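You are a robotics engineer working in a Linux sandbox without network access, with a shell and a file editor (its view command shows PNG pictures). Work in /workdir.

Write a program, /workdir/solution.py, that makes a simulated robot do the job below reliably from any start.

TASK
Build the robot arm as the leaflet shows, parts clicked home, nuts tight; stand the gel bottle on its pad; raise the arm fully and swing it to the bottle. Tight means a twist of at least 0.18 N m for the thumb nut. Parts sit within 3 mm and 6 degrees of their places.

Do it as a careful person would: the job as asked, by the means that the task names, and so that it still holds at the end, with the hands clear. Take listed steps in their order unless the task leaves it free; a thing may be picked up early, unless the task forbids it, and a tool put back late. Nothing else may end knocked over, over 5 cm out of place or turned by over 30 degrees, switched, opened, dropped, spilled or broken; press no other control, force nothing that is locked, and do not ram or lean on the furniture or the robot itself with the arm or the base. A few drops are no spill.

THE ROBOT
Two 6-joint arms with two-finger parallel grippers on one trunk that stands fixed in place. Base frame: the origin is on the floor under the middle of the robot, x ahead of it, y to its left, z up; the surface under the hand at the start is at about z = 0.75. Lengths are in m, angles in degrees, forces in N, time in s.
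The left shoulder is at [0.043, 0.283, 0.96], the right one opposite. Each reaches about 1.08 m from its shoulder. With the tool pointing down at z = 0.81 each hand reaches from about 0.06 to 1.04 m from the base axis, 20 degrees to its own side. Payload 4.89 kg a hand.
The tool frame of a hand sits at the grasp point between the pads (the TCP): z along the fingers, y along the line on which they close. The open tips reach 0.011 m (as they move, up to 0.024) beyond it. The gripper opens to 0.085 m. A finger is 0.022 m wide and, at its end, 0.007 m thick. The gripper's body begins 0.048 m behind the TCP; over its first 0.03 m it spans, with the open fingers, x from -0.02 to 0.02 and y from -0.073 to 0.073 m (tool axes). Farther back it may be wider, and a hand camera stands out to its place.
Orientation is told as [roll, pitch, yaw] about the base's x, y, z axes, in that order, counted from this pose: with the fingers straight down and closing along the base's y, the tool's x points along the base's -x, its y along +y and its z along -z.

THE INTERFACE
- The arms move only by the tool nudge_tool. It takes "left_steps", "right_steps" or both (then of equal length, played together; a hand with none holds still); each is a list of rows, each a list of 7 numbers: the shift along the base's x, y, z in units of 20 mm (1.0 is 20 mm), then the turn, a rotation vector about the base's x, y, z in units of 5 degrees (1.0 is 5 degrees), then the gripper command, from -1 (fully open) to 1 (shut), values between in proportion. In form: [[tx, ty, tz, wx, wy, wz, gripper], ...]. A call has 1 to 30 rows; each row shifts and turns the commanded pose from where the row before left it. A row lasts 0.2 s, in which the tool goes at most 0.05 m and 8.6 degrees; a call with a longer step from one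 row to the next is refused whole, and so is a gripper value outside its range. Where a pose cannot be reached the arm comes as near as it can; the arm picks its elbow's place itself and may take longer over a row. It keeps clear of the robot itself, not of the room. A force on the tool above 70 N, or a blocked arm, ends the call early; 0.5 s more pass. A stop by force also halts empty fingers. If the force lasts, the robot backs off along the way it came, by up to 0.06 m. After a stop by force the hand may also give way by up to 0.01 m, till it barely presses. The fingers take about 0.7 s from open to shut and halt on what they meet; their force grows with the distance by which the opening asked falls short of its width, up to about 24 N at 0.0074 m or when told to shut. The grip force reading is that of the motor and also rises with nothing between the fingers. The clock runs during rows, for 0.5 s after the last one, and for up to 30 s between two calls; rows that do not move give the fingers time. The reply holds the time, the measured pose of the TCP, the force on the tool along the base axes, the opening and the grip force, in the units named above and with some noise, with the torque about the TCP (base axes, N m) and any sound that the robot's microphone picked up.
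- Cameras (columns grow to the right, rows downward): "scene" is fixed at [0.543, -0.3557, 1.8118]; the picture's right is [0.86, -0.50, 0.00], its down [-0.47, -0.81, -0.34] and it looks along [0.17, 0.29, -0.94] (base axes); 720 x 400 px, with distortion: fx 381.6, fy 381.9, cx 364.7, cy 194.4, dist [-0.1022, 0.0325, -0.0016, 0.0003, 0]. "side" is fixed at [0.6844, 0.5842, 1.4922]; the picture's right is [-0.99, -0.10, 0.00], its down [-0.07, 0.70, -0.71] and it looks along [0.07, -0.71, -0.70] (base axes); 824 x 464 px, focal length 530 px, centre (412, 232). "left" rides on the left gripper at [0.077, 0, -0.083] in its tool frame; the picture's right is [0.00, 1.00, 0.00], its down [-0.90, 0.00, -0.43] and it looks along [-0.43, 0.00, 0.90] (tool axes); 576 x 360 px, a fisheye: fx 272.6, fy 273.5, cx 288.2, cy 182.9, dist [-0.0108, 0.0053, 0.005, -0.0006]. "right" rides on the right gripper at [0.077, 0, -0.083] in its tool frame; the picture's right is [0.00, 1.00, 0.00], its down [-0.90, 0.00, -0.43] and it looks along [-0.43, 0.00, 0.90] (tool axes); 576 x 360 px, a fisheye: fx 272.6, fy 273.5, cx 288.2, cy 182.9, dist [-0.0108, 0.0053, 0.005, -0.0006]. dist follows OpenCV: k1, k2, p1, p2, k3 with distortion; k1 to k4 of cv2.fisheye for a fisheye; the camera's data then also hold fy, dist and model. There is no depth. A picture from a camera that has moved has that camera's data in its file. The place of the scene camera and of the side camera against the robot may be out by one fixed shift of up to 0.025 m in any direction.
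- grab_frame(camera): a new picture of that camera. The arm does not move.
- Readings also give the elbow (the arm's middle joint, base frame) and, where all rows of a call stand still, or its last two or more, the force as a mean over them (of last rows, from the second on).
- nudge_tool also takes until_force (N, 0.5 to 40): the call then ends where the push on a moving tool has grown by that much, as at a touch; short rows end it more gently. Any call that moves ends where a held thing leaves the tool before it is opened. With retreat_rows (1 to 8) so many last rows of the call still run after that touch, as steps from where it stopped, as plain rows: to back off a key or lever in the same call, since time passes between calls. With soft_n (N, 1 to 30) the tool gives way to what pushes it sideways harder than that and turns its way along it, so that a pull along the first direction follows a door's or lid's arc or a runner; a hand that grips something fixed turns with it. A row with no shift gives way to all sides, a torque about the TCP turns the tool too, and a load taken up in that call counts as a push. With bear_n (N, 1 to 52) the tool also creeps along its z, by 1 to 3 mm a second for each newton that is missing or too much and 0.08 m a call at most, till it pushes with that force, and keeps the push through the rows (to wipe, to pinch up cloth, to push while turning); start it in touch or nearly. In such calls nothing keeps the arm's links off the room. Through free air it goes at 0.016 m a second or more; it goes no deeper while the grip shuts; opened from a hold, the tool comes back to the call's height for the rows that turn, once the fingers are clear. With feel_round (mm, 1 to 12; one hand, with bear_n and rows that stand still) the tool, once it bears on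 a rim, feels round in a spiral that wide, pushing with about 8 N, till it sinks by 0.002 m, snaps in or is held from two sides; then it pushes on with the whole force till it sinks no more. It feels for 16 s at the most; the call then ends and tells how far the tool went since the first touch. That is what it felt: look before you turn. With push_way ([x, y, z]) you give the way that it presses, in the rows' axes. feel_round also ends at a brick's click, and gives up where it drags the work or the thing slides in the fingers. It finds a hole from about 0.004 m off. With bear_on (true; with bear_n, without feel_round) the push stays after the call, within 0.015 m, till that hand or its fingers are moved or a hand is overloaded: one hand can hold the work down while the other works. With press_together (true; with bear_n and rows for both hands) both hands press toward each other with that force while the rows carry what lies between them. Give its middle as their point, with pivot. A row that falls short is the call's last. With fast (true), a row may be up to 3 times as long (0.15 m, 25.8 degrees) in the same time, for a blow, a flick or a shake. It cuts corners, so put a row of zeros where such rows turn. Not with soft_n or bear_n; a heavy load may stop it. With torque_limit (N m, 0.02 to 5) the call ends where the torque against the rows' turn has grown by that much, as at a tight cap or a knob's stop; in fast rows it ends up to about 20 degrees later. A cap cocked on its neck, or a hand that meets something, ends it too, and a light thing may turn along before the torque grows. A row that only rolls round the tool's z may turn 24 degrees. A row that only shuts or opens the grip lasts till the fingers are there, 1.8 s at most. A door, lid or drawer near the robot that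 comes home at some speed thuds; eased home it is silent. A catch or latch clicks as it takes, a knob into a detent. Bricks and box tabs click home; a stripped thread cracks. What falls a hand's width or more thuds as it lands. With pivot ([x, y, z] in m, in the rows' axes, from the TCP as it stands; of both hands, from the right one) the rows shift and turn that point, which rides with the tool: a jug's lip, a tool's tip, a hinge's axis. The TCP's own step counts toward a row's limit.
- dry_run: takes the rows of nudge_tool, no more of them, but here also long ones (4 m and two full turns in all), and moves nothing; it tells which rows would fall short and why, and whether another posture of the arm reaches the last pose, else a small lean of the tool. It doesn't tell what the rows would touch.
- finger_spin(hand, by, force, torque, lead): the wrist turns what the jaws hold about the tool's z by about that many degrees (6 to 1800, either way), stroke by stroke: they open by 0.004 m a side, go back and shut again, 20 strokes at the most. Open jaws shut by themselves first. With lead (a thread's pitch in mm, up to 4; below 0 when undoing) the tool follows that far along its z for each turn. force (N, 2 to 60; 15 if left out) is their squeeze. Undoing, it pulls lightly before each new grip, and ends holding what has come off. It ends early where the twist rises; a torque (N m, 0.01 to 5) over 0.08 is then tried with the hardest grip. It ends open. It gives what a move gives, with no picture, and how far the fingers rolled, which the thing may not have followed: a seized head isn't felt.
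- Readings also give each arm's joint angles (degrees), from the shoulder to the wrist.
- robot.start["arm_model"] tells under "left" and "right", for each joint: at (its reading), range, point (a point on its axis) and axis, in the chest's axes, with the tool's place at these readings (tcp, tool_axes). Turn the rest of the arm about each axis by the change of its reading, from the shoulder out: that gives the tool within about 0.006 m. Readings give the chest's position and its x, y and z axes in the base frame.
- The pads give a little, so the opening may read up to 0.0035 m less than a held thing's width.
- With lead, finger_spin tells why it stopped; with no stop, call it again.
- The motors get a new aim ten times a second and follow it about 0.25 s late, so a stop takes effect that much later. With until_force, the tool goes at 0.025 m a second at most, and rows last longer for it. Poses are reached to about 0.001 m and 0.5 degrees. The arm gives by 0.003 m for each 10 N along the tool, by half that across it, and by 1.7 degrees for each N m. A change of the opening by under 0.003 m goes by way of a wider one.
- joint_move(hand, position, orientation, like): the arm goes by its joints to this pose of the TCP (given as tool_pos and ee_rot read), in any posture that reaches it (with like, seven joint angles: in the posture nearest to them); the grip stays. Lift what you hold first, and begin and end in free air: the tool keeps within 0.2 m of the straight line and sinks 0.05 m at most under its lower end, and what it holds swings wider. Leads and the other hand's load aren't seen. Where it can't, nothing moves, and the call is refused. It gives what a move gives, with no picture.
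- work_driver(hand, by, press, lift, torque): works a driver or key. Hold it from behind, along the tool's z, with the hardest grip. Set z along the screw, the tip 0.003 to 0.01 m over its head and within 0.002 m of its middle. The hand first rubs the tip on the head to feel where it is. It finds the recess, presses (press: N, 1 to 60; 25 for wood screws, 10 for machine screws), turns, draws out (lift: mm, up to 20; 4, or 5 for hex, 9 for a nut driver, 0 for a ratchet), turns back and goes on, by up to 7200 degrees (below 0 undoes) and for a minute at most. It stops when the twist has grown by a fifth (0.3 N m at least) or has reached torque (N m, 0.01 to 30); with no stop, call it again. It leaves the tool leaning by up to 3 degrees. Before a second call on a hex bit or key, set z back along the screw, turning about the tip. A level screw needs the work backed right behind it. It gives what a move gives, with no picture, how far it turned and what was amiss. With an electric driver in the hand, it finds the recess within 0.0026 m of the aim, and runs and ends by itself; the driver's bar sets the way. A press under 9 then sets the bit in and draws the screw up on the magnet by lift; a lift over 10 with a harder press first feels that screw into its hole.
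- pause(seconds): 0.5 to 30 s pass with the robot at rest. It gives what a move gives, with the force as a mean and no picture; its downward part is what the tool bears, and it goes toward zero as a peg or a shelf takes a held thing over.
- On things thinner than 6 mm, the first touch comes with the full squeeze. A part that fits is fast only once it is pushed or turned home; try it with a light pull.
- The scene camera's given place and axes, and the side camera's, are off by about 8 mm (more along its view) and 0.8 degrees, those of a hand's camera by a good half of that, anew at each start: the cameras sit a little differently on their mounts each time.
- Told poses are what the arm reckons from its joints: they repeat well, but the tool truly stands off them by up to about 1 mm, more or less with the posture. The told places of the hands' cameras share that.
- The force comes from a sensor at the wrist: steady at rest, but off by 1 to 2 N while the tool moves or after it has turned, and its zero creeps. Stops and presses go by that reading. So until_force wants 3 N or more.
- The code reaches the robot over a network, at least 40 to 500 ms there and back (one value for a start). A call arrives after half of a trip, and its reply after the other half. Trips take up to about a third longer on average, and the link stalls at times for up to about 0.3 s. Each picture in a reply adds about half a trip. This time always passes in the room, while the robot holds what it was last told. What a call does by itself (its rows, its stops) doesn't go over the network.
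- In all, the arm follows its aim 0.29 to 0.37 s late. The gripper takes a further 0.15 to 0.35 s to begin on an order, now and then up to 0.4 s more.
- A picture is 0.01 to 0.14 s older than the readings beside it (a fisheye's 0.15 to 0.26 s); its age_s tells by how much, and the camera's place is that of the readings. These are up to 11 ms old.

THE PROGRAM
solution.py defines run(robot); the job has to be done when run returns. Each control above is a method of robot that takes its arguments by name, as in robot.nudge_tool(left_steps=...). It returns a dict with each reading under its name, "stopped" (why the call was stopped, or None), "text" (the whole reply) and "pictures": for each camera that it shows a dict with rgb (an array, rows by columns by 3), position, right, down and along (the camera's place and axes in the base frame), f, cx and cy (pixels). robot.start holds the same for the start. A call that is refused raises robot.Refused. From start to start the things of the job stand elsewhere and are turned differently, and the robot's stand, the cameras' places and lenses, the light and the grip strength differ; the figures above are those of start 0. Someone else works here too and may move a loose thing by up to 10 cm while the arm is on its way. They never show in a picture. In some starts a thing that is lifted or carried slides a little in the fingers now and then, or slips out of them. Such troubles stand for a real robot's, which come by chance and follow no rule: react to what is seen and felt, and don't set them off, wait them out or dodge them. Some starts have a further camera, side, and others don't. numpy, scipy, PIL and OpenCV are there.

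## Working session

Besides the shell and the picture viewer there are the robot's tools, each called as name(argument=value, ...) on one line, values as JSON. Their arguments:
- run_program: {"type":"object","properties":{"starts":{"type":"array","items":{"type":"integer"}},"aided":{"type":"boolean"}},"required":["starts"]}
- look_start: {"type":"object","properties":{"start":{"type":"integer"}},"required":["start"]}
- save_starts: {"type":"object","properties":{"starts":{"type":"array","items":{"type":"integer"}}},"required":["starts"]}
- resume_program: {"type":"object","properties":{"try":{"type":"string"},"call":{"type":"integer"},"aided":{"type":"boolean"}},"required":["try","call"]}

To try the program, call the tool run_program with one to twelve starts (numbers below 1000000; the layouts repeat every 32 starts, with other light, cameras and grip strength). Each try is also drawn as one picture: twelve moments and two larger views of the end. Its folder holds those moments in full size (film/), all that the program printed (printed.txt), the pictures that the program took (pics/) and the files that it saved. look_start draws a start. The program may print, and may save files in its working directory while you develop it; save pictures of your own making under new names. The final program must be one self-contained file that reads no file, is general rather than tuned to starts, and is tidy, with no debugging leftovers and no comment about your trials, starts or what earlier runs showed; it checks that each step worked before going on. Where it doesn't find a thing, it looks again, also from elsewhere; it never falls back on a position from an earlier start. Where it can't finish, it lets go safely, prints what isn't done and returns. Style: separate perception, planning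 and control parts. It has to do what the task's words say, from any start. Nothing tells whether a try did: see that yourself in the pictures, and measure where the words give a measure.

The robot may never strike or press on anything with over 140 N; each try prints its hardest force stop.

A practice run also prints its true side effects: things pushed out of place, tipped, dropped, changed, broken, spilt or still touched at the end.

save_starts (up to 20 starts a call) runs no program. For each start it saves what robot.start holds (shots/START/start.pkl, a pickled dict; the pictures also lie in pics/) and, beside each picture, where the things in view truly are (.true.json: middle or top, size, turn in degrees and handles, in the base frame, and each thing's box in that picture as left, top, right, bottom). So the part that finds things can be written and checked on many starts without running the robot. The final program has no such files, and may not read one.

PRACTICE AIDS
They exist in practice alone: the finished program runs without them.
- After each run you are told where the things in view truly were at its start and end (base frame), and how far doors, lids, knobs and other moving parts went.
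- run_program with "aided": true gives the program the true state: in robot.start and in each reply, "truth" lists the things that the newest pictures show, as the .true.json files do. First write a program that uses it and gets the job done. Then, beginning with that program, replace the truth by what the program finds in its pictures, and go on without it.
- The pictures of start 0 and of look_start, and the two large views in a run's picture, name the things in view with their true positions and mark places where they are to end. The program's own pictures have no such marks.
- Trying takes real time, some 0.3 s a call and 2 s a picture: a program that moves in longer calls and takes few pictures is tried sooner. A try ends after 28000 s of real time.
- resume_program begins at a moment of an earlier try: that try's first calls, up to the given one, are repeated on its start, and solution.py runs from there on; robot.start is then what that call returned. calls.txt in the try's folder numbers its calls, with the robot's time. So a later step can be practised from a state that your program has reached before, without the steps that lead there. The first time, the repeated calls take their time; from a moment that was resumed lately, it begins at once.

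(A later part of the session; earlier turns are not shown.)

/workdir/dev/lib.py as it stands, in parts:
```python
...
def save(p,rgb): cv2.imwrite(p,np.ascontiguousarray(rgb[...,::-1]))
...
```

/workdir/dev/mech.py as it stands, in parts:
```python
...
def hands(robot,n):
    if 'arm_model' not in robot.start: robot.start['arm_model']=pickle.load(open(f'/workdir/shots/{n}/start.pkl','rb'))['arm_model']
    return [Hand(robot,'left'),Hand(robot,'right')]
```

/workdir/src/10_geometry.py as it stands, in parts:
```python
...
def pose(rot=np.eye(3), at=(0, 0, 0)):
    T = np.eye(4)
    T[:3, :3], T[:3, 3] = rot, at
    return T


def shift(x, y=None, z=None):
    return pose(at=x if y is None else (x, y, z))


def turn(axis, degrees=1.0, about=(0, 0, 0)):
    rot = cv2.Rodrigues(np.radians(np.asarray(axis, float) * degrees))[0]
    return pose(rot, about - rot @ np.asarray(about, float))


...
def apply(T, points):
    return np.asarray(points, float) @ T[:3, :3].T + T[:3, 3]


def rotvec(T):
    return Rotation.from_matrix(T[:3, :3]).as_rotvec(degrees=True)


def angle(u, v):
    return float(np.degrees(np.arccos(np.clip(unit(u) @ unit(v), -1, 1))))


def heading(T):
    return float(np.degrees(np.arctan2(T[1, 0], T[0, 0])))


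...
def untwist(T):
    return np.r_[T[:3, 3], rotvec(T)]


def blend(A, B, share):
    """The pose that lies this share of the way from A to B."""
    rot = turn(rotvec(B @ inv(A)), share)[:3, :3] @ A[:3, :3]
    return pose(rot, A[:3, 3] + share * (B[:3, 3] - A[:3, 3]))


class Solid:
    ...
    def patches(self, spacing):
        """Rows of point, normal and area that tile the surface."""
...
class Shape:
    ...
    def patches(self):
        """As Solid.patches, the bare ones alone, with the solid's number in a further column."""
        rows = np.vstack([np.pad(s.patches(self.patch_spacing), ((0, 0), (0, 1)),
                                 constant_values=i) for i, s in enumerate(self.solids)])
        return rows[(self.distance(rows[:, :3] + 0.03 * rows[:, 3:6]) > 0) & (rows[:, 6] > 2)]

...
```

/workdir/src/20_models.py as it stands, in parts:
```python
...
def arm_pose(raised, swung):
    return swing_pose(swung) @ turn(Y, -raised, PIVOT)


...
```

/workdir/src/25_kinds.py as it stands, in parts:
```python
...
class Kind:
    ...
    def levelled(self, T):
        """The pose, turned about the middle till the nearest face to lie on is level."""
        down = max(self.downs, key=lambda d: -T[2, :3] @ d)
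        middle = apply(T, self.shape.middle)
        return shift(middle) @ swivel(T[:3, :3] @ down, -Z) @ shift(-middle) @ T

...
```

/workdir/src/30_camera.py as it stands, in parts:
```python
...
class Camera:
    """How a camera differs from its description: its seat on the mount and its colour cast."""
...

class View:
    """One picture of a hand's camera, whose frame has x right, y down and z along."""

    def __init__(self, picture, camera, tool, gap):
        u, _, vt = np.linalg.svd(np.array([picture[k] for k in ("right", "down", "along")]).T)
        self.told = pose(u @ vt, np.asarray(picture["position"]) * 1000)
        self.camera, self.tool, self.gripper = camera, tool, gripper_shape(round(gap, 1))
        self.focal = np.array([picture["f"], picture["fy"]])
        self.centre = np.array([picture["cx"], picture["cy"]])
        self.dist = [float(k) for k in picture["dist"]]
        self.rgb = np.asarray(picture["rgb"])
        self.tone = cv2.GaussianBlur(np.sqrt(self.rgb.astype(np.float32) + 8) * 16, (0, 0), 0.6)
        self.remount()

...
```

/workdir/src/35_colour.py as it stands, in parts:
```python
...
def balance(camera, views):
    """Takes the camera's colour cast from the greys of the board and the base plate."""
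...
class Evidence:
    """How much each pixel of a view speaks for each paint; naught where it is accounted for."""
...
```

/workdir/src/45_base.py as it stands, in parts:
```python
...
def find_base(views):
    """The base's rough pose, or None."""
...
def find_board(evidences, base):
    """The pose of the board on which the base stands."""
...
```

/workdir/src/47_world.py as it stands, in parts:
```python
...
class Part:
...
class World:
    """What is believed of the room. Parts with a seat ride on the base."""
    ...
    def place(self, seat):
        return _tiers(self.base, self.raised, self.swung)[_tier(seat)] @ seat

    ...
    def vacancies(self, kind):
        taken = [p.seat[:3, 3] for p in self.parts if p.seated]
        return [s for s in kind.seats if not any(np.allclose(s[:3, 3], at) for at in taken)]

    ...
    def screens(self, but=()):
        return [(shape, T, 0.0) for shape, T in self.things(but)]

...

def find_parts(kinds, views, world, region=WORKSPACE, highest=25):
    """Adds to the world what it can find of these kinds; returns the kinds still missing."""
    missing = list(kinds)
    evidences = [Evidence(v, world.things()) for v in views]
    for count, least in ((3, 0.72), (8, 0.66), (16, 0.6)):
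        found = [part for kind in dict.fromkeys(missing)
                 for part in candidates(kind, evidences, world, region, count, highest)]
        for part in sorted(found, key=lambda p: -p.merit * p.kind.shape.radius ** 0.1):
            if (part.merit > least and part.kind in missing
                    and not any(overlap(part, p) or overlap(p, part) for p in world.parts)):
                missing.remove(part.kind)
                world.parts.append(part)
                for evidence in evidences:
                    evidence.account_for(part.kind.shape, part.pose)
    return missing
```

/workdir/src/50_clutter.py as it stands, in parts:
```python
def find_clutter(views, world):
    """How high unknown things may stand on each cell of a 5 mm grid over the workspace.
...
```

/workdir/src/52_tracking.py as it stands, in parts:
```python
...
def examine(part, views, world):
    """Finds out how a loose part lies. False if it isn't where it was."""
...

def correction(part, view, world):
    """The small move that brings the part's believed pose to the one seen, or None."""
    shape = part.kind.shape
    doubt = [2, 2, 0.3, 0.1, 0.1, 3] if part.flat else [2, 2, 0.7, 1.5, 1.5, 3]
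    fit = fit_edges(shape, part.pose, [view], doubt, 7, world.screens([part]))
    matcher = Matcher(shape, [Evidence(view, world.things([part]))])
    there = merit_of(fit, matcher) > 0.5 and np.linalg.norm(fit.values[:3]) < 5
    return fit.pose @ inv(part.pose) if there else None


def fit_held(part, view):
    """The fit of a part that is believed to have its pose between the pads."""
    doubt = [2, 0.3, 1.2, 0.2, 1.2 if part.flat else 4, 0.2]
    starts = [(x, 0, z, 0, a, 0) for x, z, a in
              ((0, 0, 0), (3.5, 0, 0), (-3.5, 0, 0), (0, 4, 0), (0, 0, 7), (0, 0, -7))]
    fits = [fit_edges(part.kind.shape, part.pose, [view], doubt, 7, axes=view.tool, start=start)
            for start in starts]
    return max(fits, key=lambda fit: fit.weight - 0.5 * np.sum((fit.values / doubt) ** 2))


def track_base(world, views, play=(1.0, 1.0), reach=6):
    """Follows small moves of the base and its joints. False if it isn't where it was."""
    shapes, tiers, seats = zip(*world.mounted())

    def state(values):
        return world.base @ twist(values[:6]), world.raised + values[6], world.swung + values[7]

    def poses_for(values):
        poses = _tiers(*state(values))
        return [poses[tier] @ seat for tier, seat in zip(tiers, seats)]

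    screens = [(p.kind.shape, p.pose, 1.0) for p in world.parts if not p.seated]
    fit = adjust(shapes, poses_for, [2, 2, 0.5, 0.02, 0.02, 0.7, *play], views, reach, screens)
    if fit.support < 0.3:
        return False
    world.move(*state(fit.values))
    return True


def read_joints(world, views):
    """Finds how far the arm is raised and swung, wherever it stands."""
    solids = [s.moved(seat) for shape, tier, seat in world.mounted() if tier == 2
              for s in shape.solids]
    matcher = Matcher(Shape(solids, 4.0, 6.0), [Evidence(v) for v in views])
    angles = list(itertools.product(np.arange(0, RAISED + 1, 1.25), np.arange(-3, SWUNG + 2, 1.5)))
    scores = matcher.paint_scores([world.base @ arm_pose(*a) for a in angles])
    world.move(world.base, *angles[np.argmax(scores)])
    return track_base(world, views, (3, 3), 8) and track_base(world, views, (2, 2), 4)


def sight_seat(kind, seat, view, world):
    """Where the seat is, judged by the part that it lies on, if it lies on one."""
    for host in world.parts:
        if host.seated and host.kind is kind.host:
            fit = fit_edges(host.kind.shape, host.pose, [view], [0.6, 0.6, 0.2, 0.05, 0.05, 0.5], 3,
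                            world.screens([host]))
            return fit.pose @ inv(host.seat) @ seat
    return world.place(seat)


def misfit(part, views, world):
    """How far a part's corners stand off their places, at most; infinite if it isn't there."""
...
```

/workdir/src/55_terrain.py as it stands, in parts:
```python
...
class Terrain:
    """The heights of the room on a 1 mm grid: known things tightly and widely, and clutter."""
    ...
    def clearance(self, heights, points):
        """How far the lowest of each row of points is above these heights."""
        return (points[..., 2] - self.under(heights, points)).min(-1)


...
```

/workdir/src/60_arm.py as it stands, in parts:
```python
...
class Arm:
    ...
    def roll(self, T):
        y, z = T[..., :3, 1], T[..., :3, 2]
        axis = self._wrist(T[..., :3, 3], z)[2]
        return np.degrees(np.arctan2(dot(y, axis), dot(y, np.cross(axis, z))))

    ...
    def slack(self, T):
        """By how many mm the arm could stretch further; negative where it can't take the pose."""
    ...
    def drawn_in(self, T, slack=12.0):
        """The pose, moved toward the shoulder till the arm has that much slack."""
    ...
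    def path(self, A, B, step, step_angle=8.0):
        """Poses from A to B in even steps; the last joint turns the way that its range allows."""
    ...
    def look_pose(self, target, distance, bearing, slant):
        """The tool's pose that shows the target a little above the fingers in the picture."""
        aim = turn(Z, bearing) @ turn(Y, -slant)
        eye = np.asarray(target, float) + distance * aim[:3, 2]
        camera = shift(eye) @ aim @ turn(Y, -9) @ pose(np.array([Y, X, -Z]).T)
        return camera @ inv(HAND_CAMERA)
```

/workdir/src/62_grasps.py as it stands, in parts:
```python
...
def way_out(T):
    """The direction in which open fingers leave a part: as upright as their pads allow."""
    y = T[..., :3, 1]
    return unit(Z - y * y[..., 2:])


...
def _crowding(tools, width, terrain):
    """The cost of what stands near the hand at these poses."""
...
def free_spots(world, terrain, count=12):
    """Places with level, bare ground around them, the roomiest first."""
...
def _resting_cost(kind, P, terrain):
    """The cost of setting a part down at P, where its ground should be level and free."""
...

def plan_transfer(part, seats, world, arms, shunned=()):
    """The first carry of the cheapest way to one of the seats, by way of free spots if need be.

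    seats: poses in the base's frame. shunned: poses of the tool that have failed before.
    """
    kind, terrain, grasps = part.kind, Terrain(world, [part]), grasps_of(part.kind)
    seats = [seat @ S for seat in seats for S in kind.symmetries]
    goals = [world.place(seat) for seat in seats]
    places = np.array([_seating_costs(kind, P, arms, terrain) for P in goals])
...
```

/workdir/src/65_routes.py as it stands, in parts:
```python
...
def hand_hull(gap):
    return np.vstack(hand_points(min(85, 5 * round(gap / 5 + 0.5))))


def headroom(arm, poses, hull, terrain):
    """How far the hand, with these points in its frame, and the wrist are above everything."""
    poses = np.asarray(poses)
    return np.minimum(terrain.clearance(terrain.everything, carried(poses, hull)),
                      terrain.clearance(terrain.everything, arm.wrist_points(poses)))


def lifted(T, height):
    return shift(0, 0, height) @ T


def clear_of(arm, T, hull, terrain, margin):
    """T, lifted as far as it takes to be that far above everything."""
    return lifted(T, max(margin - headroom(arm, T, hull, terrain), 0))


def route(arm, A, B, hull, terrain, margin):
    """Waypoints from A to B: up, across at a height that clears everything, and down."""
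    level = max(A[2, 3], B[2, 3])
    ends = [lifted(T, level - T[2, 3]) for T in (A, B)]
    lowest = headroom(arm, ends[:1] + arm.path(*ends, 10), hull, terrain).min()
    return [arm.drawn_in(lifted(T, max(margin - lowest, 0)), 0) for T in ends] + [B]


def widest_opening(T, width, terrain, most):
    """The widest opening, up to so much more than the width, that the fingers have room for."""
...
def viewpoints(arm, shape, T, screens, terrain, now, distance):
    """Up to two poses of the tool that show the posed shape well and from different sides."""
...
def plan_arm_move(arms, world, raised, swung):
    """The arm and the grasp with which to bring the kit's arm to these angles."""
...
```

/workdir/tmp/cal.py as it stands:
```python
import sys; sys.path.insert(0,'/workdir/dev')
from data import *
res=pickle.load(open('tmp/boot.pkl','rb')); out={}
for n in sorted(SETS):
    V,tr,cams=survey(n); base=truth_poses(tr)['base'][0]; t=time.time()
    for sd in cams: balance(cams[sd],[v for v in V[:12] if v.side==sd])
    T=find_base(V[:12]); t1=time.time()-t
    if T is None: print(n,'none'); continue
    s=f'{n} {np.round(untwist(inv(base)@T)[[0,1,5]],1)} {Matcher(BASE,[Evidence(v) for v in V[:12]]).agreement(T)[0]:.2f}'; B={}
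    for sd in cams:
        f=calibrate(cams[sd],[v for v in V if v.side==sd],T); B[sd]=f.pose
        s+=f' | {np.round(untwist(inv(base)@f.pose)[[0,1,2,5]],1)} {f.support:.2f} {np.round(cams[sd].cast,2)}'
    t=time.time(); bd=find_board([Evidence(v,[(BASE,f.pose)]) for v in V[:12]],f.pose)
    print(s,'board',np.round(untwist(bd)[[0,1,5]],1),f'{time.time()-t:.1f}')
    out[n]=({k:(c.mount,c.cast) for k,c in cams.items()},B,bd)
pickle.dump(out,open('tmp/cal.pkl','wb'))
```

```bash
cd /workdir && cat > src/70_control.py <<'EOF'


# --------------------------------------------------------------------------------------
# Control: the hands
# --------------------------------------------------------------------------------------

class Setback(Exception):
    """A step didn't work out; it may be tried again."""


class Hand:
    """One hand: its latest readings, what it holds, and the calls that move it."""

    def __init__(self, robot, side):
        self.robot, self.side = robot, side
        self.arm = Arm(robot.start, side)
        self.camera = Camera()
        self.opening = 85.0
        self.sounds = ""
        self.load = self.held = None
        self.read(robot.start)

    def read(self, reply):
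        def value(name):
            return np.array(reply[f"{self.side}_{name}"], float)

        rot = Rotation.from_euler("xyz", value("ee_rot"), degrees=True).as_matrix()
        self.pose = pose(rot, value("tool_pos") * 1000) @ DOWN
        self.gap = float(value("finger_gap")) * 1000
        self.force = value("ft_force")
        self.stopped = reply["stopped"] or ""
        self.sounds += " ".join(line for line in reply["text"].splitlines() if "heard" in line)
        if self.load:
            self.load.pose = self.pose @ self.held

    def rows(self, poses):
        rows, last = [], self.pose
        for T in poses:
            rows.append([*((T[:3, 3] - last[:3, 3]) / 20), *(rotvec(T @ inv(last)) / 5),
                         1 - 2 * self.opening / 85])
            last = T
        return np.array(rows)

    def follow(self, poses, rest=0, **options):
        """Goes through the poses, one a row. False if the robot ended the move early."""
        rows = self.rows(poses + [poses[-1] if poses else self.pose] * rest)
        for chunk in np.array_split(rows, -(-len(rows) // 30)):
            self.read(self.robot.nudge_tool(**{f"{self.side}_steps": chunk.tolist()}, **options))
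            if self.load and ("left the tool" in self.stopped or self.gap < 3):
                raise Setback(f"the {self.load.kind.name} slipped out of the fingers")
            if self.stopped:
                return False
        return True

    def way(self, goals, step):
        poses = [self.pose]
        for goal in goals:
            poses += self.arm.path(poses[-1], goal, step)
        return poses[1:]

    def move(self, *goals, step=30.0, rest=2):
        """A move through free air."""
        if not self.follow(self.way(goals, step), rest):
            raise Setback(self.stopped)

    def feel(self, *goals, force, step=4.0):
        """A slow move that ends at a touch. True if it touched."""
        return not self.follow(self.way(goals, step), 2, until_force=force)

    def press(self, force, way, **options):
        return self.follow([], 4, bear_n=force, push_way=[float(v) for v in way], **options)

    def grip(self, opening):
        self.opening = opening
        self.follow([], 3)

    def spin(self, degrees, torque):
        """Turns a nut clockwise, stroke by stroke. True if the twist rose to that torque."""
        self.load = None
        self.read(self.robot.finger_spin(hand=self.side, by=degrees, force=15, torque=torque,
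                                         lead=THREAD_PITCH))
        self.opening = self.gap
        return "torque" in self.stopped

    def look(self):
        reply = self.robot.grab_frame(camera=self.side)
        self.read(reply)
        return View(reply["pictures"][self.side], self.camera, self.pose, self.gap)

    def hull(self):
        """Points on the hand and on what it holds, in the tool's frame."""
        points = hand_hull(max(self.gap, self.opening))
        if self.load:
            points = np.vstack([points, apply(self.held, self.load.kind.shape.patches[:, :3])])
        return points


def move_together(hands, goals):
    ways = [hand.way([goal], 40) for hand, goal in zip(hands, goals)]
    count = max(len(way) for way in ways) + 1
    rows = [hand.rows(way + way[-1:] * (count - len(way))) for hand, way in zip(hands, ways)]
    for first in range(0, count, 30):
        reply = hands[0].robot.nudge_tool(**{f"{hand.side}_steps": r[first:first + 30].tolist()
                                             for hand, r in zip(hands, rows)})
        for hand in hands:
            hand.read(reply)
EOF
cat > src/75_rig.py <<'EOF'


# --------------------------------------------------------------------------------------
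# Control: going about the room and looking at it
# --------------------------------------------------------------------------------------

# Places from which both hands look down on the table: x, the left hand's y, the right hand's y.
STATIONS = [(550, 50, -480), (550, 280, -200), (740, 280, -200), (880, 280, -250),
            (860, 80, -480), (720, 50, -480)]
FURTHER_STATIONS = [(640, 380, -100), (820, 380, -100), (820, -100, -600), (640, -100, -600)]


class Rig:
    """The two hands, of which one works at a time, and what they have seen of the room."""

    def __init__(self, robot):
        self.hands = [Hand(robot, side) for side in ("left", "right")]
        self.arms = [hand.arm for hand in self.hands]
        self.world = None

    def travel(self, hand, goal, margin=20):
        terrain = Terrain(self.world, [hand.load])
        hand.move(*route(hand.arm, hand.pose, goal, hand.hull(), terrain, margin))

    def park(self, hand):
        if np.linalg.norm((hand.pose - hand.arm.rest)[:3, 3]) > 20:
            hand.move(hand.arm.drawn_in(lifted(hand.pose, max(1000 - hand.pose[2, 3], 0)), 0),
                      hand.arm.rest, step=40, rest=0)

    def engage(self, arm):
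        """The hand of this arm, with the other one out of its way."""
        hand, other = sorted(self.hands, key=lambda h: h.arm is not arm)
        self.park(other)
        return hand

    def sweep(self, stations, height=1000):
        views = []
        for x, *ys in stations:
            move_together(self.hands, [arm.drawn_in(shift(x, y, height) @ DOWN)
                                       for arm, y in zip(self.arms, ys)])
            views += [hand.look() for hand in self.hands]
        return views

    def survey(self):
        """Finds the base, fits the cameras' mounts to it, and finds the board and the parts."""
        views = self.sweep(STATIONS)
        for hand in self.hands:
            balance(hand.camera, [v for v in views if v.camera is hand.camera])
        base = find_base(views)
        if base is None:
            base = find_base(views + self.sweep(FURTHER_STATIONS))
        if base is None:
            raise Setback("the base isn't to be seen")
        overview, fits = list(views), []
        for arm in self.arms:
            hand = self.engage(arm)
            target = apply(base, BASE.middle) + [0, 40 * arm.sign, 0]
            for bearing, slant in ((80, 25), (0, 40), (-85, 35)):
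                hand.move(arm.drawn_in(arm.look_pose(target, 240, bearing, slant)))
                views.append(hand.look())
            fits.append(calibrate(hand.camera, [v for v in views if v.camera is hand.camera], base))
        if min(fit.support for fit in fits) < 0.4:
            raise Setback("the base doesn't look as it should")
        base = blend(fits[0].pose, fits[1].pose, 0.5)
        self.world = World(base, find_board([Evidence(v, [(BASE, base)]) for v in overview], base))
        find_parts(LEAFLET, views, self.world)
        self.world.clutter = find_clutter(views, self.world)

    def look_at(self, hand, shape, T, but=(), distance=150):
        """Two close views of the posed shape."""
        hand.opening = 85.0
        views = []
        for tool in viewpoints(hand.arm, shape, T, self.world.screens(but), Terrain(self.world),
                               hand.pose, distance):
            self.travel(hand, tool)
            views.append(hand.look())
        return views

    def nearer_hand(self, place):
        return self.engage(self.arms[int(place[1] < 0)])

    def seek(self, kind, place):
        """Looks for a missing part: about the place, if there is one, and then everywhere."""
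        world = self.world
        if place is not None:
            hand, views = self.nearer_hand(place), []
            hand.opening = 85.0
            for bearing, slant in ((0, 8), (100, 25), (-100, 25), (10, 35)):
                tool = hand.arm.look_pose([*place[:2], TABLE + 20], 280, bearing, slant)
                self.travel(hand, hand.arm.drawn_in(tool))
                views.append(hand.look())
            track_base(world, views)
            region = [(at - 150, at + 150) for at in place[:2]]
            if not find_parts([kind], views, world, region, 105):
                return
        for hand in self.hands:
            self.park(hand)
        views = self.sweep(STATIONS + FURTHER_STATIONS, 980)
        if find_parts([kind], views, world, WORKSPACE, 105):
            raise Setback(f"a {kind.name} isn't to be seen")
EOF
cat > src/80_job.py <<'EOF'


# --------------------------------------------------------------------------------------
# Control: the job
# --------------------------------------------------------------------------------------

TIGHT = 0.25


class Builder:
    """Does the leaflet's steps and checks each one."""

    def __init__(self, robot):
        self.rig = Rig(robot)
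        self.setbacks = (Setback, robot.Refused)
        self.lost_at = {}
        self.shunned = []

    @property
    def world(self):
        return self.rig.world

    def persist(self, step, tries):
        """Repeats the step till it returns True, getting the hands free after each setback."""
        for _ in range(tries):
            try:
                if step():
                    return True
            except self.setbacks as setback:
                print("Setback:", setback)
                self.free_hands()
        return False

    def steps(self):
        """The job as a list of names, steps and how often each may be tried."""
        steps = [("find the kit", self.survey, 3)]
        for kind in LEAFLET:
            if kind is FOREARM:
                steps.append(("lay the upper arm on its post", lambda: self.pose_arm(0, 0), 4))
            steps.append((f"fit a {kind.name}", functools.partial(self.fit, kind), 14))
        return steps + [("raise and swing the arm", lambda: self.pose_arm(RAISED, SWUNG), 5)]

    def survey(self):
        self.rig.survey()
        return True

    def fit(self, kind):
        """Carries a part of this kind once. True if that brought it home."""
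        world = self.world
        if all(p.seated for p in world.parts if p.kind is kind):
            self.rig.seek(kind, self.lost_at.pop(kind, None))
        part, plan = self.choose(kind)
        hand = self.rig.engage(plan.arm) if plan else self.rig.nearer_hand(part.middle)
        if not examine(part, self.rig.look_at(hand, kind.shape, part.pose, [part]), world):
            self.lose(part)
            raise Setback(f"the {kind.name} isn't where it was")
        plan = plan_transfer(part, world.vacancies(kind), world, self.rig.arms, self.shunned)
        if plan is None:
            raise Setback(f"there is no way to take the {kind.name}")
        hand = self.rig.engage(plan.arm)
        self.shunned.append(plan.start @ plan.grasp)
        self.pick(hand, part, plan)
        if plan.seat is None:
            self.set_down(hand, plan.goal)
            return False
        self.insert(hand, plan.seat)
        if kind is NUT:
            self.tighten(hand, plan.seat)
        self.let_go(hand, part, world.place(plan.seat))
        self.confirm(hand, part, plan.seat)
        self.shunned.clear()
        return True

    def choose(self, kind):
        """The loose part of this kind that is easiest to fit, with a first plan."""
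        world = self.world
        options = [(p, plan_transfer(p, world.vacancies(kind), world, self.rig.arms, self.shunned))
                   for p in world.parts if p.kind is kind and not p.seated]
        return min(options, key=lambda option: option[1].cost if option[1] else np.inf)

    def lose(self, part):
        self.world.parts.remove(part)
        self.lost_at[part.kind] = part.middle

    def pick(self, hand, part, plan):
        world, arm, name = self.world, hand.arm, part.kind.name
        tool = plan.start @ plan.grasp
        hand.opening = 85.0
        self.rig.travel(hand, hover_over(arm, tool, hand_hull(85), Terrain(world)))
        move = correction(part, hand.look(), world)
        if move is None:
            raise Setback(f"the {name} has moved")
        tool, part.pose = move @ tool, move @ part.pose
        hand.grip(widest_opening(tool, plan.width, Terrain(world, [part]), 20))
        out = way_out(tool)
        hand.feel(shift(out * min(30, (hand.pose - tool)[:3, 3] @ out)) @ tool, tool, force=5)
        if np.linalg.norm((hand.pose - tool)[:3, 3]) > 2.5:
            raise Setback(f"the fingers met something on their way to the {name}")
        hand.grip(0)
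        if not -3.6 < hand.gap - plan.width < 2.5:
            raise Setback(f"the fingers shut to {hand.gap:.0f} mm on the {name}")
        hand.load, hand.held = part, inv(plan.grasp)
        hand.move(arm.drawn_in(lifted(hand.pose, 25), 0), step=10, rest=0)

    def bring_over(self, hand, goal):
        """Carries the load to just above the goal and sees how it sits in the fingers."""
        part = hand.load
        terrain = Terrain(self.world, [part])
        points = apply(goal, part.kind.shape.patches[:, :3])
        height = max(9 - terrain.clearance(terrain.tight, points), 12)
        self.rig.travel(hand, hand.arm.drawn_in(lifted(goal, height) @ inv(hand.held), 0))
        view = hand.look()
        fit = fit_held(part, view)
        if fit.support < 0.35:
            raise Setback(f"the {part.kind.name} doesn't sit in the fingers as it should")
        part.pose, hand.held = fit.pose, inv(hand.pose) @ fit.pose
        return view

    def set_down(self, hand, goal):
        self.bring_over(hand, goal)
        hand.feel(lifted(goal, 8) @ inv(hand.held), lifted(goal, -3) @ inv(hand.held), force=3.5)
        hand.load.flat = True
        self.let_go(hand, hand.load, goal)

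    def insert(self, hand, seat):
        """Puts the load on its seat and pushes it home."""
        world, kind = self.world, hand.load.kind
        for _ in range(3):
            view = self.bring_over(hand, world.place(seat))
            if not track_base(world, [view]):
                raise Setback("the base isn't where it was")
            tool = sight_seat(kind, seat, view, world) @ inv(hand.held)
            above = lifted(tool, hand.pose[2, 3] - tool[2, 3])
            hand.move(above, step=3)
            if self.push_home(hand, kind, tool):
                return
            hand.move(lifted(hand.pose, above[2, 3] - hand.pose[2, 3]), step=5)
        raise Setback(f"the {kind.name} doesn't go home")

    def push_home(self, hand, kind, tool):
        def height():
            return hand.pose[2, 3] - tool[2, 3]

        hand.sounds = ""
        hand.feel(lifted(tool, -2), force=4)
        if kind is BOTTLE:
            return height() < 3
        entered = 9 if kind is NUT else 6
        for force in (8, 11, 14, 14 if kind is WEIGHT else 20):
            if "snap" in hand.sounds:
                break
            if force == 11 and height() > entered:
                hand.press(force, -Z, feel_round=4)
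            elif force == 8 or height() < entered:
                hand.press(force, -Z)
            if not kind.clicks and height() < (entered if kind is NUT else 2):
                return True
        return "snap" in hand.sounds

    def tighten(self, hand, seat):
        for _ in range(6):
            if hand.spin(1800, TIGHT):
                return
        raise Setback("the nut doesn't get tight")

    def let_go(self, hand, part, place):
        """Opens a little and draws the fingers off the part, which is then taken to be at place."""
        hand.load, part.pose = None, place
        terrain = Terrain(self.world, [part])
        if hand.opening == 0:
            hand.grip(widest_opening(hand.pose, hand.gap, terrain, 13))
        hand.move(hover_over(hand.arm, hand.pose, hand_hull(85), Terrain(self.world)), step=8)

    def confirm(self, hand, part, seat):
        part.seat = seat
        hand.grip(85.0)
        view = hand.look()
        track_base(self.world, [view])
        if misfit(part, [view], self.world) > 2.5:
            views = self.rig.look_at(hand, part.kind.shape, part.pose, [part])
            track_base(self.world, views)
            if misfit(part, views, self.world) > 3:
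                part.seat = None
                raise Setback(f"the {part.kind.name} doesn't sit in its place")

    def pose_arm(self, raised, swung):
        """True if the kit's arm is seen to stand at these angles; otherwise moves it there."""
        world = self.world
        arm, grasp = plan_arm_move(self.rig.arms, world, raised, swung)
        hand = self.rig.engage(arm)
        lever = world.base @ arm_pose(world.raised, world.swung)
        if not read_joints(world, self.rig.look_at(hand, LEVER, lever, world.parts, 220)):
            raise Setback("the base isn't where it was")
        if max(abs(world.raised - raised), abs(world.swung - swung)) < 0.8:
            return True

        def tool(*angles):
            return world.base @ arm_pose(*angles) @ grasp

        start = tool(world.raised, world.swung)
        hand.opening = 50.0
        self.rig.travel(hand, hover_over(arm, start, hand.hull(), Terrain(world)))
        if hand.feel(start, force=5):
            raise Setback("the fingers met something on their way to the upper arm")
        hand.grip(0)
        if not 27 < hand.gap < 35:
            raise Setback(f"the fingers shut to {hand.gap:.0f} mm on the upper arm")
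        top = raised + 1.0 if raised else 0
        if abs(world.raised - raised) > 0.5:
            hand.follow([tool(a, world.swung) for a in np.linspace(world.raised, top, 26)[1:]], 2)
        hand.follow([tool(raised, a) for a in np.linspace(world.swung, swung, 26)[1:]], 2)
        hand.grip(50.0)
        world.move(world.base, raised, swung)
        hand.move(hand.pose @ shift(0, 0, -55), step=10)
        return False

    def free_hands(self):
        """Sets down what a hand still holds, and lifts the hands off the work."""
        for hand in self.rig.hands:
            part = hand.load
            if part and hand.gap > 3 and "left the tool" not in hand.stopped:
                self.put_away(hand)
            elif part:
                hand.load = None
                self.lose(part)
            if self.world and hand.pose[2, 3] < 950:
                if hand.opening == 0:
                    hand.grip(min(hand.gap + 8, 85))
                hand.follow(hand.way([hover_over(hand.arm, hand.pose, hand_hull(85),
                                                 Terrain(self.world))], 8), 1)

    def put_away(self, hand):
        part = hand.load
        goal = plan_put_away(hand.arm, part, hand.held, self.world)
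        try:
            self.rig.travel(hand, lifted(goal, 25) @ inv(hand.held))
            hand.feel(lifted(goal, -10) @ inv(hand.held), force=3.5)
            self.let_go(hand, part, part.pose)
        except self.setbacks:
            hand.load = None
            self.lose(part)


def run(robot):
    builder = Builder(robot)
    steps = builder.steps()
    while steps and builder.persist(*steps[0][1:]):
        steps.pop(0)
    for hand in builder.rig.hands:
        builder.rig.park(hand)
    print("Not done: " + "; ".join(step[0] for step in steps) if steps else "The arm is built.")
EOF
python - <<'EOF'
p='src/65_routes.py'; s=open(p).read()
s=s.replace('''def clear_of(arm, T, hull, terrain, margin):
    """T, lifted as far as it takes to be that far above everything."""
    return lifted(T, max(margin - headroom(arm, T, hull, terrain), 0))
''','''def hover_over(arm, T, hull, terrain):
    """The pose on the way out from the grasp T at which the hand is above everything."""
    poses = np.array([shift(way_out(T) * distance) @ T for distance in range(20, 160, 5)])
    clear = headroom(arm, poses, hull, terrain) > 5
    return arm.drawn_in(poses[np.argmax(clear) if clear.any() else -1], 0)
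''')
open(p,'w').write(s)
p='src/62_grasps.py'; s=open(p).read()
s+='''

def plan_put_away(arm, part, held, world):
    """A pose on a free spot in which the part can be left, held as it is."""
    kind, terrain = part.kind, Terrain(world, [part])
    lying = kind.levelled(part.pose)
    lying = shift(-apply(lying, kind.shape.middle) * [1, 1, 0]) @ lying
    lying = shift(0, 0, -apply(lying, kind.shape.corners)[:, 2].min()) @ lying

    def cost(P):
        tool = P @ inv(held)
        reach = min(arm.slack(tool), arm.slack(shift(0, 0, 40) @ tool))
        return (min(_resting_cost(kind, P, terrain), 20) + min(_crowding(tool[None], 40, terrain)[0], 20)
                + 50 * (reach < 0) + np.linalg.norm(P[:3, 3] - part.middle) / 200)

    return min((shift(spot) @ turn(Z, a) @ lying for spot in free_spots(world, terrain)
                for a in range(0, 360, 30)), key=cost)
'''
open(p,'w').write(s)
EOF
cat > dev/trace.py <<'EOF'
"""dev wrapper: runs src with logging to log.txt and pickles of perception calls"""
import sys; sys.path.insert(0,'/workdir/dev')
import lib, copy, traceback, os
from lib import *
LOG=None; T0=time.time(); STATE=dict(calls=0,truth={},n=0,pic=0)
def log(*a):
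    print(f'{STATE["calls"]:3d}',*a,file=LOG,flush=True)
def r(v,k=1): return str(np.round(np.asarray(v,float),k)).replace('  ',' ').replace('[ ','[')
def pack(x):
    if isinstance(x,View): return ('view',dict(pic=x.pic,mount=x.camera.mount,cast=x.camera.cast,tool=x.tool,gap=x.gap,num=x.num))
    if isinstance(x,Part): return ('part',dict(kind=LEAFLET.index(x.kind),pose=x.pose.copy(),flat=x.flat,seat=x.seat,id=id(x)))
    if isinstance(x,Kind): return ('kind',LEAFLET.index(x))
    if isinstance(x,World): return ('world',dict(base=x.base,board=x.board,raised=x.raised,swung=x.swung,parts=[pack(p) for p in x.parts],clutter=None if x.clutter is None else (x.clutter-750).astype(np.uint8)))
    if isinstance(x,list): return ('list',[pack(v) for v in x])
    if isinstance(x,Arm): return ('arm',dict(x.__dict__))
    return ('raw',x)
def record(name,describe):
    f=getattr(lib,name)
    def g(*a,**k):
        STATE['n']+=1; n=STATE['n']; packed=[pack(x) for x in a]
        pickle.dump((name,packed,k),open(f'rec/{n:03d}_{name}.pkl','wb'))
        before=[copy.copy(x) if isinstance(x,(Part,World)) else x for x in a]
        t=time.process_time(); out=f(*a,**k)
        log(f'#{n} {name}',describe(out,a,before),f'{time.process_time()-t:.0f}s' if time.process_time()-t>2 else '')
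        return out
    setattr(lib,name,g)
def d_part(p): return f'{p.kind.name} {r(p.middle,0)} yaw {heading(p.pose):.0f} tilt {angle(p.pose[:3,2],Z):.0f}'+(' flat' if p.flat else '')
def d_plan(t,a,b):
    if t is None: return 'NONE'
    A,B=t.start@t.grasp,t.goal@t.grasp
    return f'{t.arm.side} w{t.width:.0f} lean {angle(A[:3,2],-Z):.0f}/{angle(B[:3,2],-Z):.0f} cost {t.cost:.1f} slack {t.arm.slack(A):.0f}/{t.arm.slack(B):.0f}'+(' seat '+r(t.seat[:3,3],0) if t.seat is not None else ' STOP '+r(t.goal[:3,3],0))
def d_base(o,a,b):
    return f'{o} {r(untwist(inv(b[0].base)@a[0].base)[[0,1,2,5]])} joints {a[0].raised:.1f} {a[0].swung:.1f}'
class Proxy:
    def __init__(self,robot): self.r=robot; self.start=robot.start; self.Refused=robot.Refused
    def __getattr__(self,name):
        def f(**k):
            try: o=getattr(self.r,name)(**k)
            except self.r.Refused as e: log('REFUSED',name,e); raise
            STATE['calls']+=1
            extra=[l for l in o['text'].split('\n') if 'out of reach' in l or 'heard' in l or 'rolled' in l]
            if (o['stopped'] and 'force on the tool changed' not in o['stopped']) or extra: log('   !',(o['stopped'] or '')[:90],' | '.join(extra)[:170])
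            STATE['reply']=o
            return o
        return f
def install():
    vi=View.__init__
    def init(self,picture,camera,tool,gap):
        vi(self,picture,camera,tool,gap); STATE['pic']+=1; self.num=STATE['calls']; self.gap=gap
        self.pic={k:v for k,v in picture.items() if k!='rgb'}; self.pic['rgb']=f'rec/p{self.num}.png'; save(self.pic['rgb'],self.rgb)
    View.__init__=init
    record('examine',lambda o,a,b:f'{o} {d_part(a[0])} moved {np.linalg.norm(a[0].middle-b[0].middle):.1f} merit {a[0].merit:.2f}')
    record('correction',lambda o,a,b:'NONE' if o is None else r(np.r_[apply(o,a[0].middle)-a[0].middle,rotvec(o)]))
    record('fit_held',lambda o,a,b:f'{r(o.values)} support {o.support:.2f}')
    record('track_base',d_base); record('read_joints',d_base)
    record('sight_seat',lambda o,a,b:r(untwist(inv(a[3].place(a[1]))@o)))
    record('misfit',lambda o,a,b:f'{o:.1f}')
    record('plan_transfer',d_plan)
    record('find_parts',lambda o,a,b:f'missing {[k.name for k in o]} '+'; '.join(f'{d_part(p)} {p.merit:.2f}' for p in a[2].parts[-(len(a[0])-len(o)):] if len(a[0])>len(o) and len(a[0])<13))
    cal=lib.calibrate
    def calibrate(c,v,b):
        o=cal(c,v,b); log('calibrate',r(untwist(c.mount),2),r(untwist(o.pose)),f'{o.support:.2f}'); return o
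    lib.calibrate=calibrate
    def method(cls,name,before=None,after=None):
        f=getattr(cls,name)
        def g(self,*a,**k):
            if before: before(self,*a,**k)
            o=f(self,*a,**k)
            if after: after(o,self,*a,**k)
            return o
        setattr(cls,name,g)
    def rel(h,T): return r(np.r_[(h.pose-T)[:3,3],rotvec(h.pose@inv(T))])
    def feel(o,h,*g,**k): log('   feel',o,rel(h,g[-1]),'F',r(h.force))
    def press(o,h,f,w,**k): log('   press',f,k or '',rel(h,STATE['tool']),'F',r(h.force))
    method(Hand,'feel',after=feel); method(Hand,'press',after=press)
    method(Hand,'spin',after=lambda o,h,*a,**k:log('   spin',o,r((h.pose-STATE['tool'])[:3,3]),'F',r(h.force),f'roll {h.arm.roll(h.pose):.0f}'))
    method(Hand,'grip',after=lambda o,h,g:g==0 and log(f'   grip {h.gap:.1f}'))
    method(Builder,'push_home',before=lambda b,h,k,T:(STATE.update(tool=T),log('   above',rel(h,T))))
    method(Builder,'fit',before=lambda b,k:(log(f'=== {k.name} t={time.time()-T0:.0f} clock={STATE["reply"]["clock"]:.0f}'),snapshot(b)))
    method(Builder,'pose_arm',before=lambda b,*a:(log('=== pose_arm',a),snapshot(b)))
    def pr(*a): log('SAY',*a); print(STATE['calls'],*a)
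    lib.print=pr
def snapshot(b):
    pickle.dump(dict(world=pack(b.world),cams=[(h.camera.mount,h.camera.cast) for h in b.rig.hands],openings=[h.opening for h in b.rig.hands]),open(f'rec/state{STATE["calls"]}.pkl','wb'))
def unpack(x,run,parts):
    t,v=x
    if t=='view':
        pic=dict(v['pic']); pic['rgb']=cv2.imread(f'{run}/{pic["rgb"]}')[...,::-1].copy()
        w=View(pic,Camera(v['mount'],v['cast']),v['tool'],v['gap']); w.num=v['num']; return w
    if t=='part': return parts.setdefault(v['id'],Part(LEAFLET[v['kind']],v['pose'],v['flat'],0,v['seat']))
    if t=='kind': return LEAFLET[v]
    if t=='world':
        w=World(v['base'],v['board']); w.raised,w.swung=v['raised'],v['swung']; w.parts=[unpack(p,run,parts) for p in v['parts']]
        w.clutter=None if v['clutter'] is None else v['clutter'].astype(np.float32)+750; return w
    if t=='list': return [unpack(p,run,parts) for p in v]
    if t=='arm': a=Arm.__new__(Arm); a.__dict__.update(v); return a
    return v
def rundir(run): return glob.glob(f'/workdir/runs/{run}*')[0]
def load(run,n):
    run=rundir(run); name,packed,k=pickle.load(open(glob.glob(f'{run}/rec/{n:03d}_*.pkl')[0],'rb')); parts={}
    return [unpack(x,run,parts) for x in packed]
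def main(robot,resume=None):
    global LOG
    os.makedirs('rec',exist_ok=True); LOG=open('log.txt','w'); install(); STATE['reply']=robot.start
    if resume:
        run,call=resume; st=pickle.load(open(f'{rundir(run)}/rec/state{call}.pkl','rb')); STATE['calls']=call
        steps=Builder.steps
        def later(b):
            b.rig.world=unpack(st['world'],None,{})
            for h,c,o in zip(b.rig.hands,st['cams'],st['openings']): h.camera.mount,h.camera.cast=c; h.opening=o
            s=steps(b); done=sum(p.seated for p in b.world.parts); idx=[i for i,x in enumerate(s) if x[0].startswith('fit')]
            return s[idx[done-1]+1 if done else 1:]
        Builder.steps=later
    try: lib.run(Proxy(robot))
    except Exception: log(traceback.format_exc()); raise
    log(f'END t={time.time()-T0:.0f} cpu={time.process_time():.0f}')
EOF
mv dev/trace.py dev/tracer.py
cat > solution.py <<'EOF'
import sys; sys.path.insert(0,'/workdir/dev')
import tracer
def run(robot): tracer.main(robot)
EOF
cd tmp && OMP_NUM_THREADS=1 python -c "import sys; sys.path.insert(0,'/workdir/dev'); import tracer"; cd ..; cp tmp/cal.pkl tmp/cal_old.pkl; time OMP_NUM_THREADS=1 python tmp/cal.py
```

```text
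0 [-0.3 -3.2 -1.3] 1.24 | [-0.6  0.2  0.4 -0. ] 0.60 [-0.05  0.06  0.08] | [-0.5  1.1  0.5 -0.1] 0.62 [-0.11  0.01  0.06] board [822.7 -89.1 -90. ] 1.1
2 [1.5 2.2 0.7] 1.36 | [ 0.1  0.1 -0.8  0.2] 0.61 [-0.02 -0.02 -0.01] | [ 1.3 -0.6  0.8  0.2] 0.61 [-0.16  0.    0.  ] board [664.  -97.7 -90.7] 1.2
4 [ 1.5  0.9 -0.6] 1.38 | [ 0.4 -1.1  0.6 -0.1] 0.57 [-0.11 -0.02 -0.06] | [ 0.3  0.4  1.2 -0.1] 0.64 [ 0.   -0.14 -0.11] board [ 722.3 -140.   -89.9] 1.0
5 [ 2.8 -2.6 -0.2] 1.34 | [0.7 0.1 0.5 0.1] 0.55 [-0.11  0.07  0.03] | [ 1.1 -0.4  1.  -0.1] 0.63 [-0.    0.02  0.02] board [672.  -90.4 -90.1] 1.5
6 [ 1.8 -3.  -1.2] 1.30 | [ 0.6 -0.3  0.4 -0.1] 0.56 [0.12 0.03 0.07] | [-0.  -0.7  0.7 -0.1] 0.60 [-0.12  0.02  0.06] board [ 721.6 -140.3  -90. ] 1.1
7 [ 2.9  0.8 -0.2] 1.35 | [ 0.4 -0.6  0.3 -0.2] 0.57 [-0.08 -0.04 -0.05] | [ 0.1 -0.4  0.7 -0.3] 0.60 [-0.23 -0.09 -0.07] board [ 724.  -102.1  -90.2] 0.9
8 [-9.9 -4.1 -0.8] 1.31 | [-1.4 -0.2 -0.6 -0.5] 0.58 [-0.13 -0.   -0.04] | [-0.6 -0.4  1.2 -0.4] 0.58 [-0.12 -0.01 -0.06] board [ 619.4 -104.4  -89.4] 1.0
10 [2.1 0.6 0.5] 1.24 | [ 1.  -0.6 -0.6 -0.1] 0.59 [ 0.16  0.04 -0.01] | [-0.3 -0.8  1.5 -0.2] 0.61 [0.13 0.03 0.  ] board [822.6 -39.4 -89.9] 1.0
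13 [3.3 2.1 1. ] 1.28 | [-0.7  1.  -0.   0.4] 0.53 [-0.09  0.03  0.04] | [ 0.1 -0.3  0.6  0.3] 0.64 [-0.01 -0.02  0.01] board [ 723.7 -189.4  -89.5] 1.7
14 [ 4.1 -6.  -0.1] 1.47 | [-0.9  0.3 -0.1  0. ] 0.61 [-0.05 -0.01 -0.06] | [-0.2 -1.   1.1 -0. ] 0.52 [-0.18 -0.05 -0.04] board [821.5 -89.2 -90.1] 1.5
19 [-1.8  0.3 -0.1] 1.35 | [ 0.6  0.4 -0.2 -0.1] 0.49 [-0.04  0.03  0.04] | [ 0.3 -0.3  0.6 -0.1] 0.66 [-0.05  0.01  0.02] board [622.  -40.5 -90. ] 1.3
21 [ 0.4 -4.2  0.8] 1.44 | [ 0.7 -0.3  1.1  0. ] 0.53 [ 0.07 -0.02 -0.05] | [-0.6 -1.4 -0.9 -0.1] 0.55 [ 0.07  0.02 -0.03] board [821.3 -40.3 -90.2] 1.6
27 [-1.5  1.7  0.3] 1.34 | [0.8 0.8 0.7 0.1] 0.51 [-0.03  0.03  0.02] | [-0.  -0.1  0.4  0. ] 0.63 [-0.08  0.03  0.02] board [721.5   6.7 -90. ] 1.4
28 [-1.8 -4.6 -0.8] 1.33 | [ 0.3  0.3  0.3 -0. ] 0.54 [0.29 0.02 0.05] | [ 0.8 -0.8  0.3 -0.1] 0.68 [0.27 0.03 0.05] board [772.    9.2 -90.1] 1.4
real	2m26.331s
user	2m23.307s
sys	0m5.367s
```

run_program(starts=[7])

```text
start 7: the program crashed; ended at 3 s after 2 calls; force stops 0; side effects: none; picture: runs/017_start7/film.png
truly, at the start (base frame, m): arm base middle [0.772, -0.202, 0.796], turned -90.0 degrees; teal forearm middle [0.618, -0.269, 0.777], turned -90.0 degrees; hand gel bottle middle [0.719, -0.572, 0.794], turned -56.0 degrees; blue cell middle [0.627, -0.105, 0.769], turned -39.0 degrees; blue cell middle [0.756, 0.145, 0.769], turned -61.0 degrees; battery cover middle [0.874, 0.141, 0.773], turned 1.0 degrees; orange shoulder motor middle [0.672, 0.148, 0.797], turned -17.0 degrees; brass counterweight middle [0.665, 0.005, 0.769], turned 56.0 degrees; thumb nut middle [0.612, 0.238, 0.757], turned -153.0 degrees; thumb nut middle [0.695, 0.065, 0.767], turned 176.0 degrees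; cream wrist motor middle [0.739, 0.071, 0.779], turned 120.0 degrees; orange gripper block middle [0.773, 0.246, 0.76], turned -114.0 degrees; jaw middle [0.551, -0.121, 0.756], turned -99.0 degrees; jaw middle [0.576, 0.011, 0.766], turned 103.0 degrees; rechargeable battery middle [0.837, 0.229, 0.778], turned 95.0 degrees; rechargeable battery middle [0.837, 0.265, 0.778], turned 58.0 degrees
truly, at the end (base frame, m): arm base middle [0.772, -0.202, 0.796], turned -90.0 degrees; teal forearm middle [0.618, -0.269, 0.777], turned -90.0 degrees; hand gel bottle middle [0.719, -0.572, 0.794], turned -56.0 degrees; blue cell middle [0.627, -0.105, 0.769], turned -39.0 degrees; blue cell middle [0.756, 0.145, 0.769], turned -61.0 degrees; battery cover middle [0.874, 0.141, 0.773], turned 1.0 degrees; orange shoulder motor middle [0.672, 0.148, 0.797], turned -17.0 degrees; brass counterweight middle [0.665, 0.005, 0.769], turned 56.0 degrees; thumb nut middle [0.612, 0.238, 0.757], turned -153.0 degrees; thumb nut middle [0.695, 0.065, 0.767], turned 176.0 degrees; cream wrist motor middle [0.739, 0.071, 0.779], turned 120.0 degrees; orange gripper block middle [0.773, 0.246, 0.76], turned -114.0 degrees; jaw middle [0.551, -0.121, 0.756], turned -99.0 degrees; jaw middle [0.576, 0.011, 0.766], turned 103.0 degrees; blue press top middle [0.719, -0.572, 0.85], turned to 0.0 degrees (shut 0.0, open 20.0); gel bottle cap middle [0.719, -0.572, 0.836], turned -56.0 degrees
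truly, parts that move: blue press top turns from 0 (shut) to 20 (open) degrees: 0 at the start, 0 to 0 on the way, 0 at the end
Traceback (most recent call last):
  File "solution.py", line 3, in run
    def run(robot): tracer.main(robot)
                    ~~~~~~~~~~~^^^^^^^
  File "/workdir/dev/tracer.py", line 114, in main
    try: lib.run(Proxy(robot))
         ~~~~~~~^^^^^^^^^^^^^^
  File "/workdir/src/80_job.py", line 247, in run
    while steps and builder.persist(*steps[0][1:]):
                    ~~~~~~~~~~~~~~~^^^^^^^^^^^^^^^
  File "/workdir/src/80_job.py", line 27, in persist
    if step():
       ~~~~^^
  File "/workdir/src/80_job.py", line 44, in survey
    self.rig.survey()
    ~~~~~~~~~~~~~~~^^
  File "/workdir/src/75_rig.py", line 46, in survey
    views = self.sweep(STATIONS)
  File "/workdir/src/75_rig.py", line 41, in sweep
    views += [hand.look() for hand in self.hands]
              ~~~~~~~~~^^
  File "/workdir/src/70_control.py", line 87, in look
    self.read(reply)
    ~~~~~~~~~^^^^^^^
  File "/workdir/src/70_control.py", line 27, in read
    rot = Rotation.from_euler("xyz", value("ee_rot"), degrees=True).as_matrix()
                                     ~~~~~^^^^^^^^^^
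  File "/workdir/src/70_control.py", line 25, in value
    return np.array(reply[f"{self.side}_{name}"], float)
                    ~~~~~^^^^^^^^^^^^^^^^^^^^^^^
KeyError: 'left_ee_rot'
```

```bash
cd /workdir && python - <<'EOF'
p='src/30_camera.py'; s=open(p).read()
s=s.replace('''class View:
    """One picture of a hand's camera, whose frame has x right, y down and z along."""
''','''def told_pose(picture):
    """The camera's frame, with x right, y down and z along, as the robot reckons it."""
    u, _, vt = np.linalg.svd(np.array([picture[k] for k in ("right", "down", "along")]).T)
    return pose(u @ vt, np.asarray(picture["position"]) * 1000)


class View:
    """One picture of a hand's camera."""
''').replace('''        u, _, vt = np.linalg.svd(np.array([picture[k] for k in ("right", "down", "along")]).T)
        self.told = pose(u @ vt, np.asarray(picture["position"]) * 1000)
''','''        self.told = told_pose(picture)
''')
open(p,'w').write(s)
p='src/70_control.py'; s=open(p).read()
s=s.replace('''        reply = self.robot.grab_frame(camera=self.side)
        self.read(reply)
        return View(reply["pictures"][self.side], self.camera, self.pose, self.gap)
''','''        picture = self.robot.grab_frame(camera=self.side)["pictures"][self.side]
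        self.settle_at(told_pose(picture) @ inv(HAND_CAMERA))
        return View(picture, self.camera, self.pose, self.gap)
''').replace('''        self.pose = pose(rot, value("tool_pos") * 1000) @ DOWN
''','''        self.settle_at(pose(rot, value("tool_pos") * 1000) @ DOWN)
''').replace('''        if self.load:
            self.load.pose = self.pose @ self.held
''','''
    def settle_at(self, T):
        self.pose = T
        if self.load:
            self.load.pose = T @ self.held
''')
open(p,'w').write(s)
EOF
OMP_NUM_THREADS=1 python - <<'EOF'
import sys; sys.path.insert(0,'/workdir/dev')
from data import *
for n in (7,0,28):
    V,tr,c=survey(n)
    d=np.array([untwist(inv(v.tool)@v.told@inv(HAND_CAMERA)) for v in V]); print(n,d.mean(0),d.std(0))
    st=pickle.load(open(f'/workdir/shots/{n}/start.pkl','rb'))
    for s in('left','right'):
        rot = Rotation.from_euler("xyz", st[s+"_ee_rot"], degrees=True).as_matrix()
        print(untwist(inv(pose(rot,np.array(st[s+'_tool_pos'])*1000)@DOWN)@told_pose(st['pictures'][s])@inv(HAND_CAMERA)))
EOF
```

```text
7 [-0.004 -0.042 -0.242 -0.011  0.06   0.083] [0.256 0.506 0.185 0.054 0.049 0.031]
[ 0.302 -0.607 -0.508 -0.032  0.069  0.114]
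[-0.177  0.796 -0.499 -0.011  0.051  0.064]
0 [-0.04   0.35  -0.384 -0.08   0.031 -0.062] [0.448 0.481 0.262 0.06  0.055 0.035]
[ 0.22   0.484 -0.384 -0.082  0.013 -0.049]
[-0.799 -0.076 -0.302 -0.114 -0.    -0.044]
28 [-0.074 -0.02  -0.41  -0.01   0.021 -0.056] [0.574 0.508 0.259 0.048 0.053 0.033]
[-0.606  0.304 -0.415  0.016  0.064 -0.021]
[ 0.405 -0.287 -0.505 -0.     0.072 -0.009]
```

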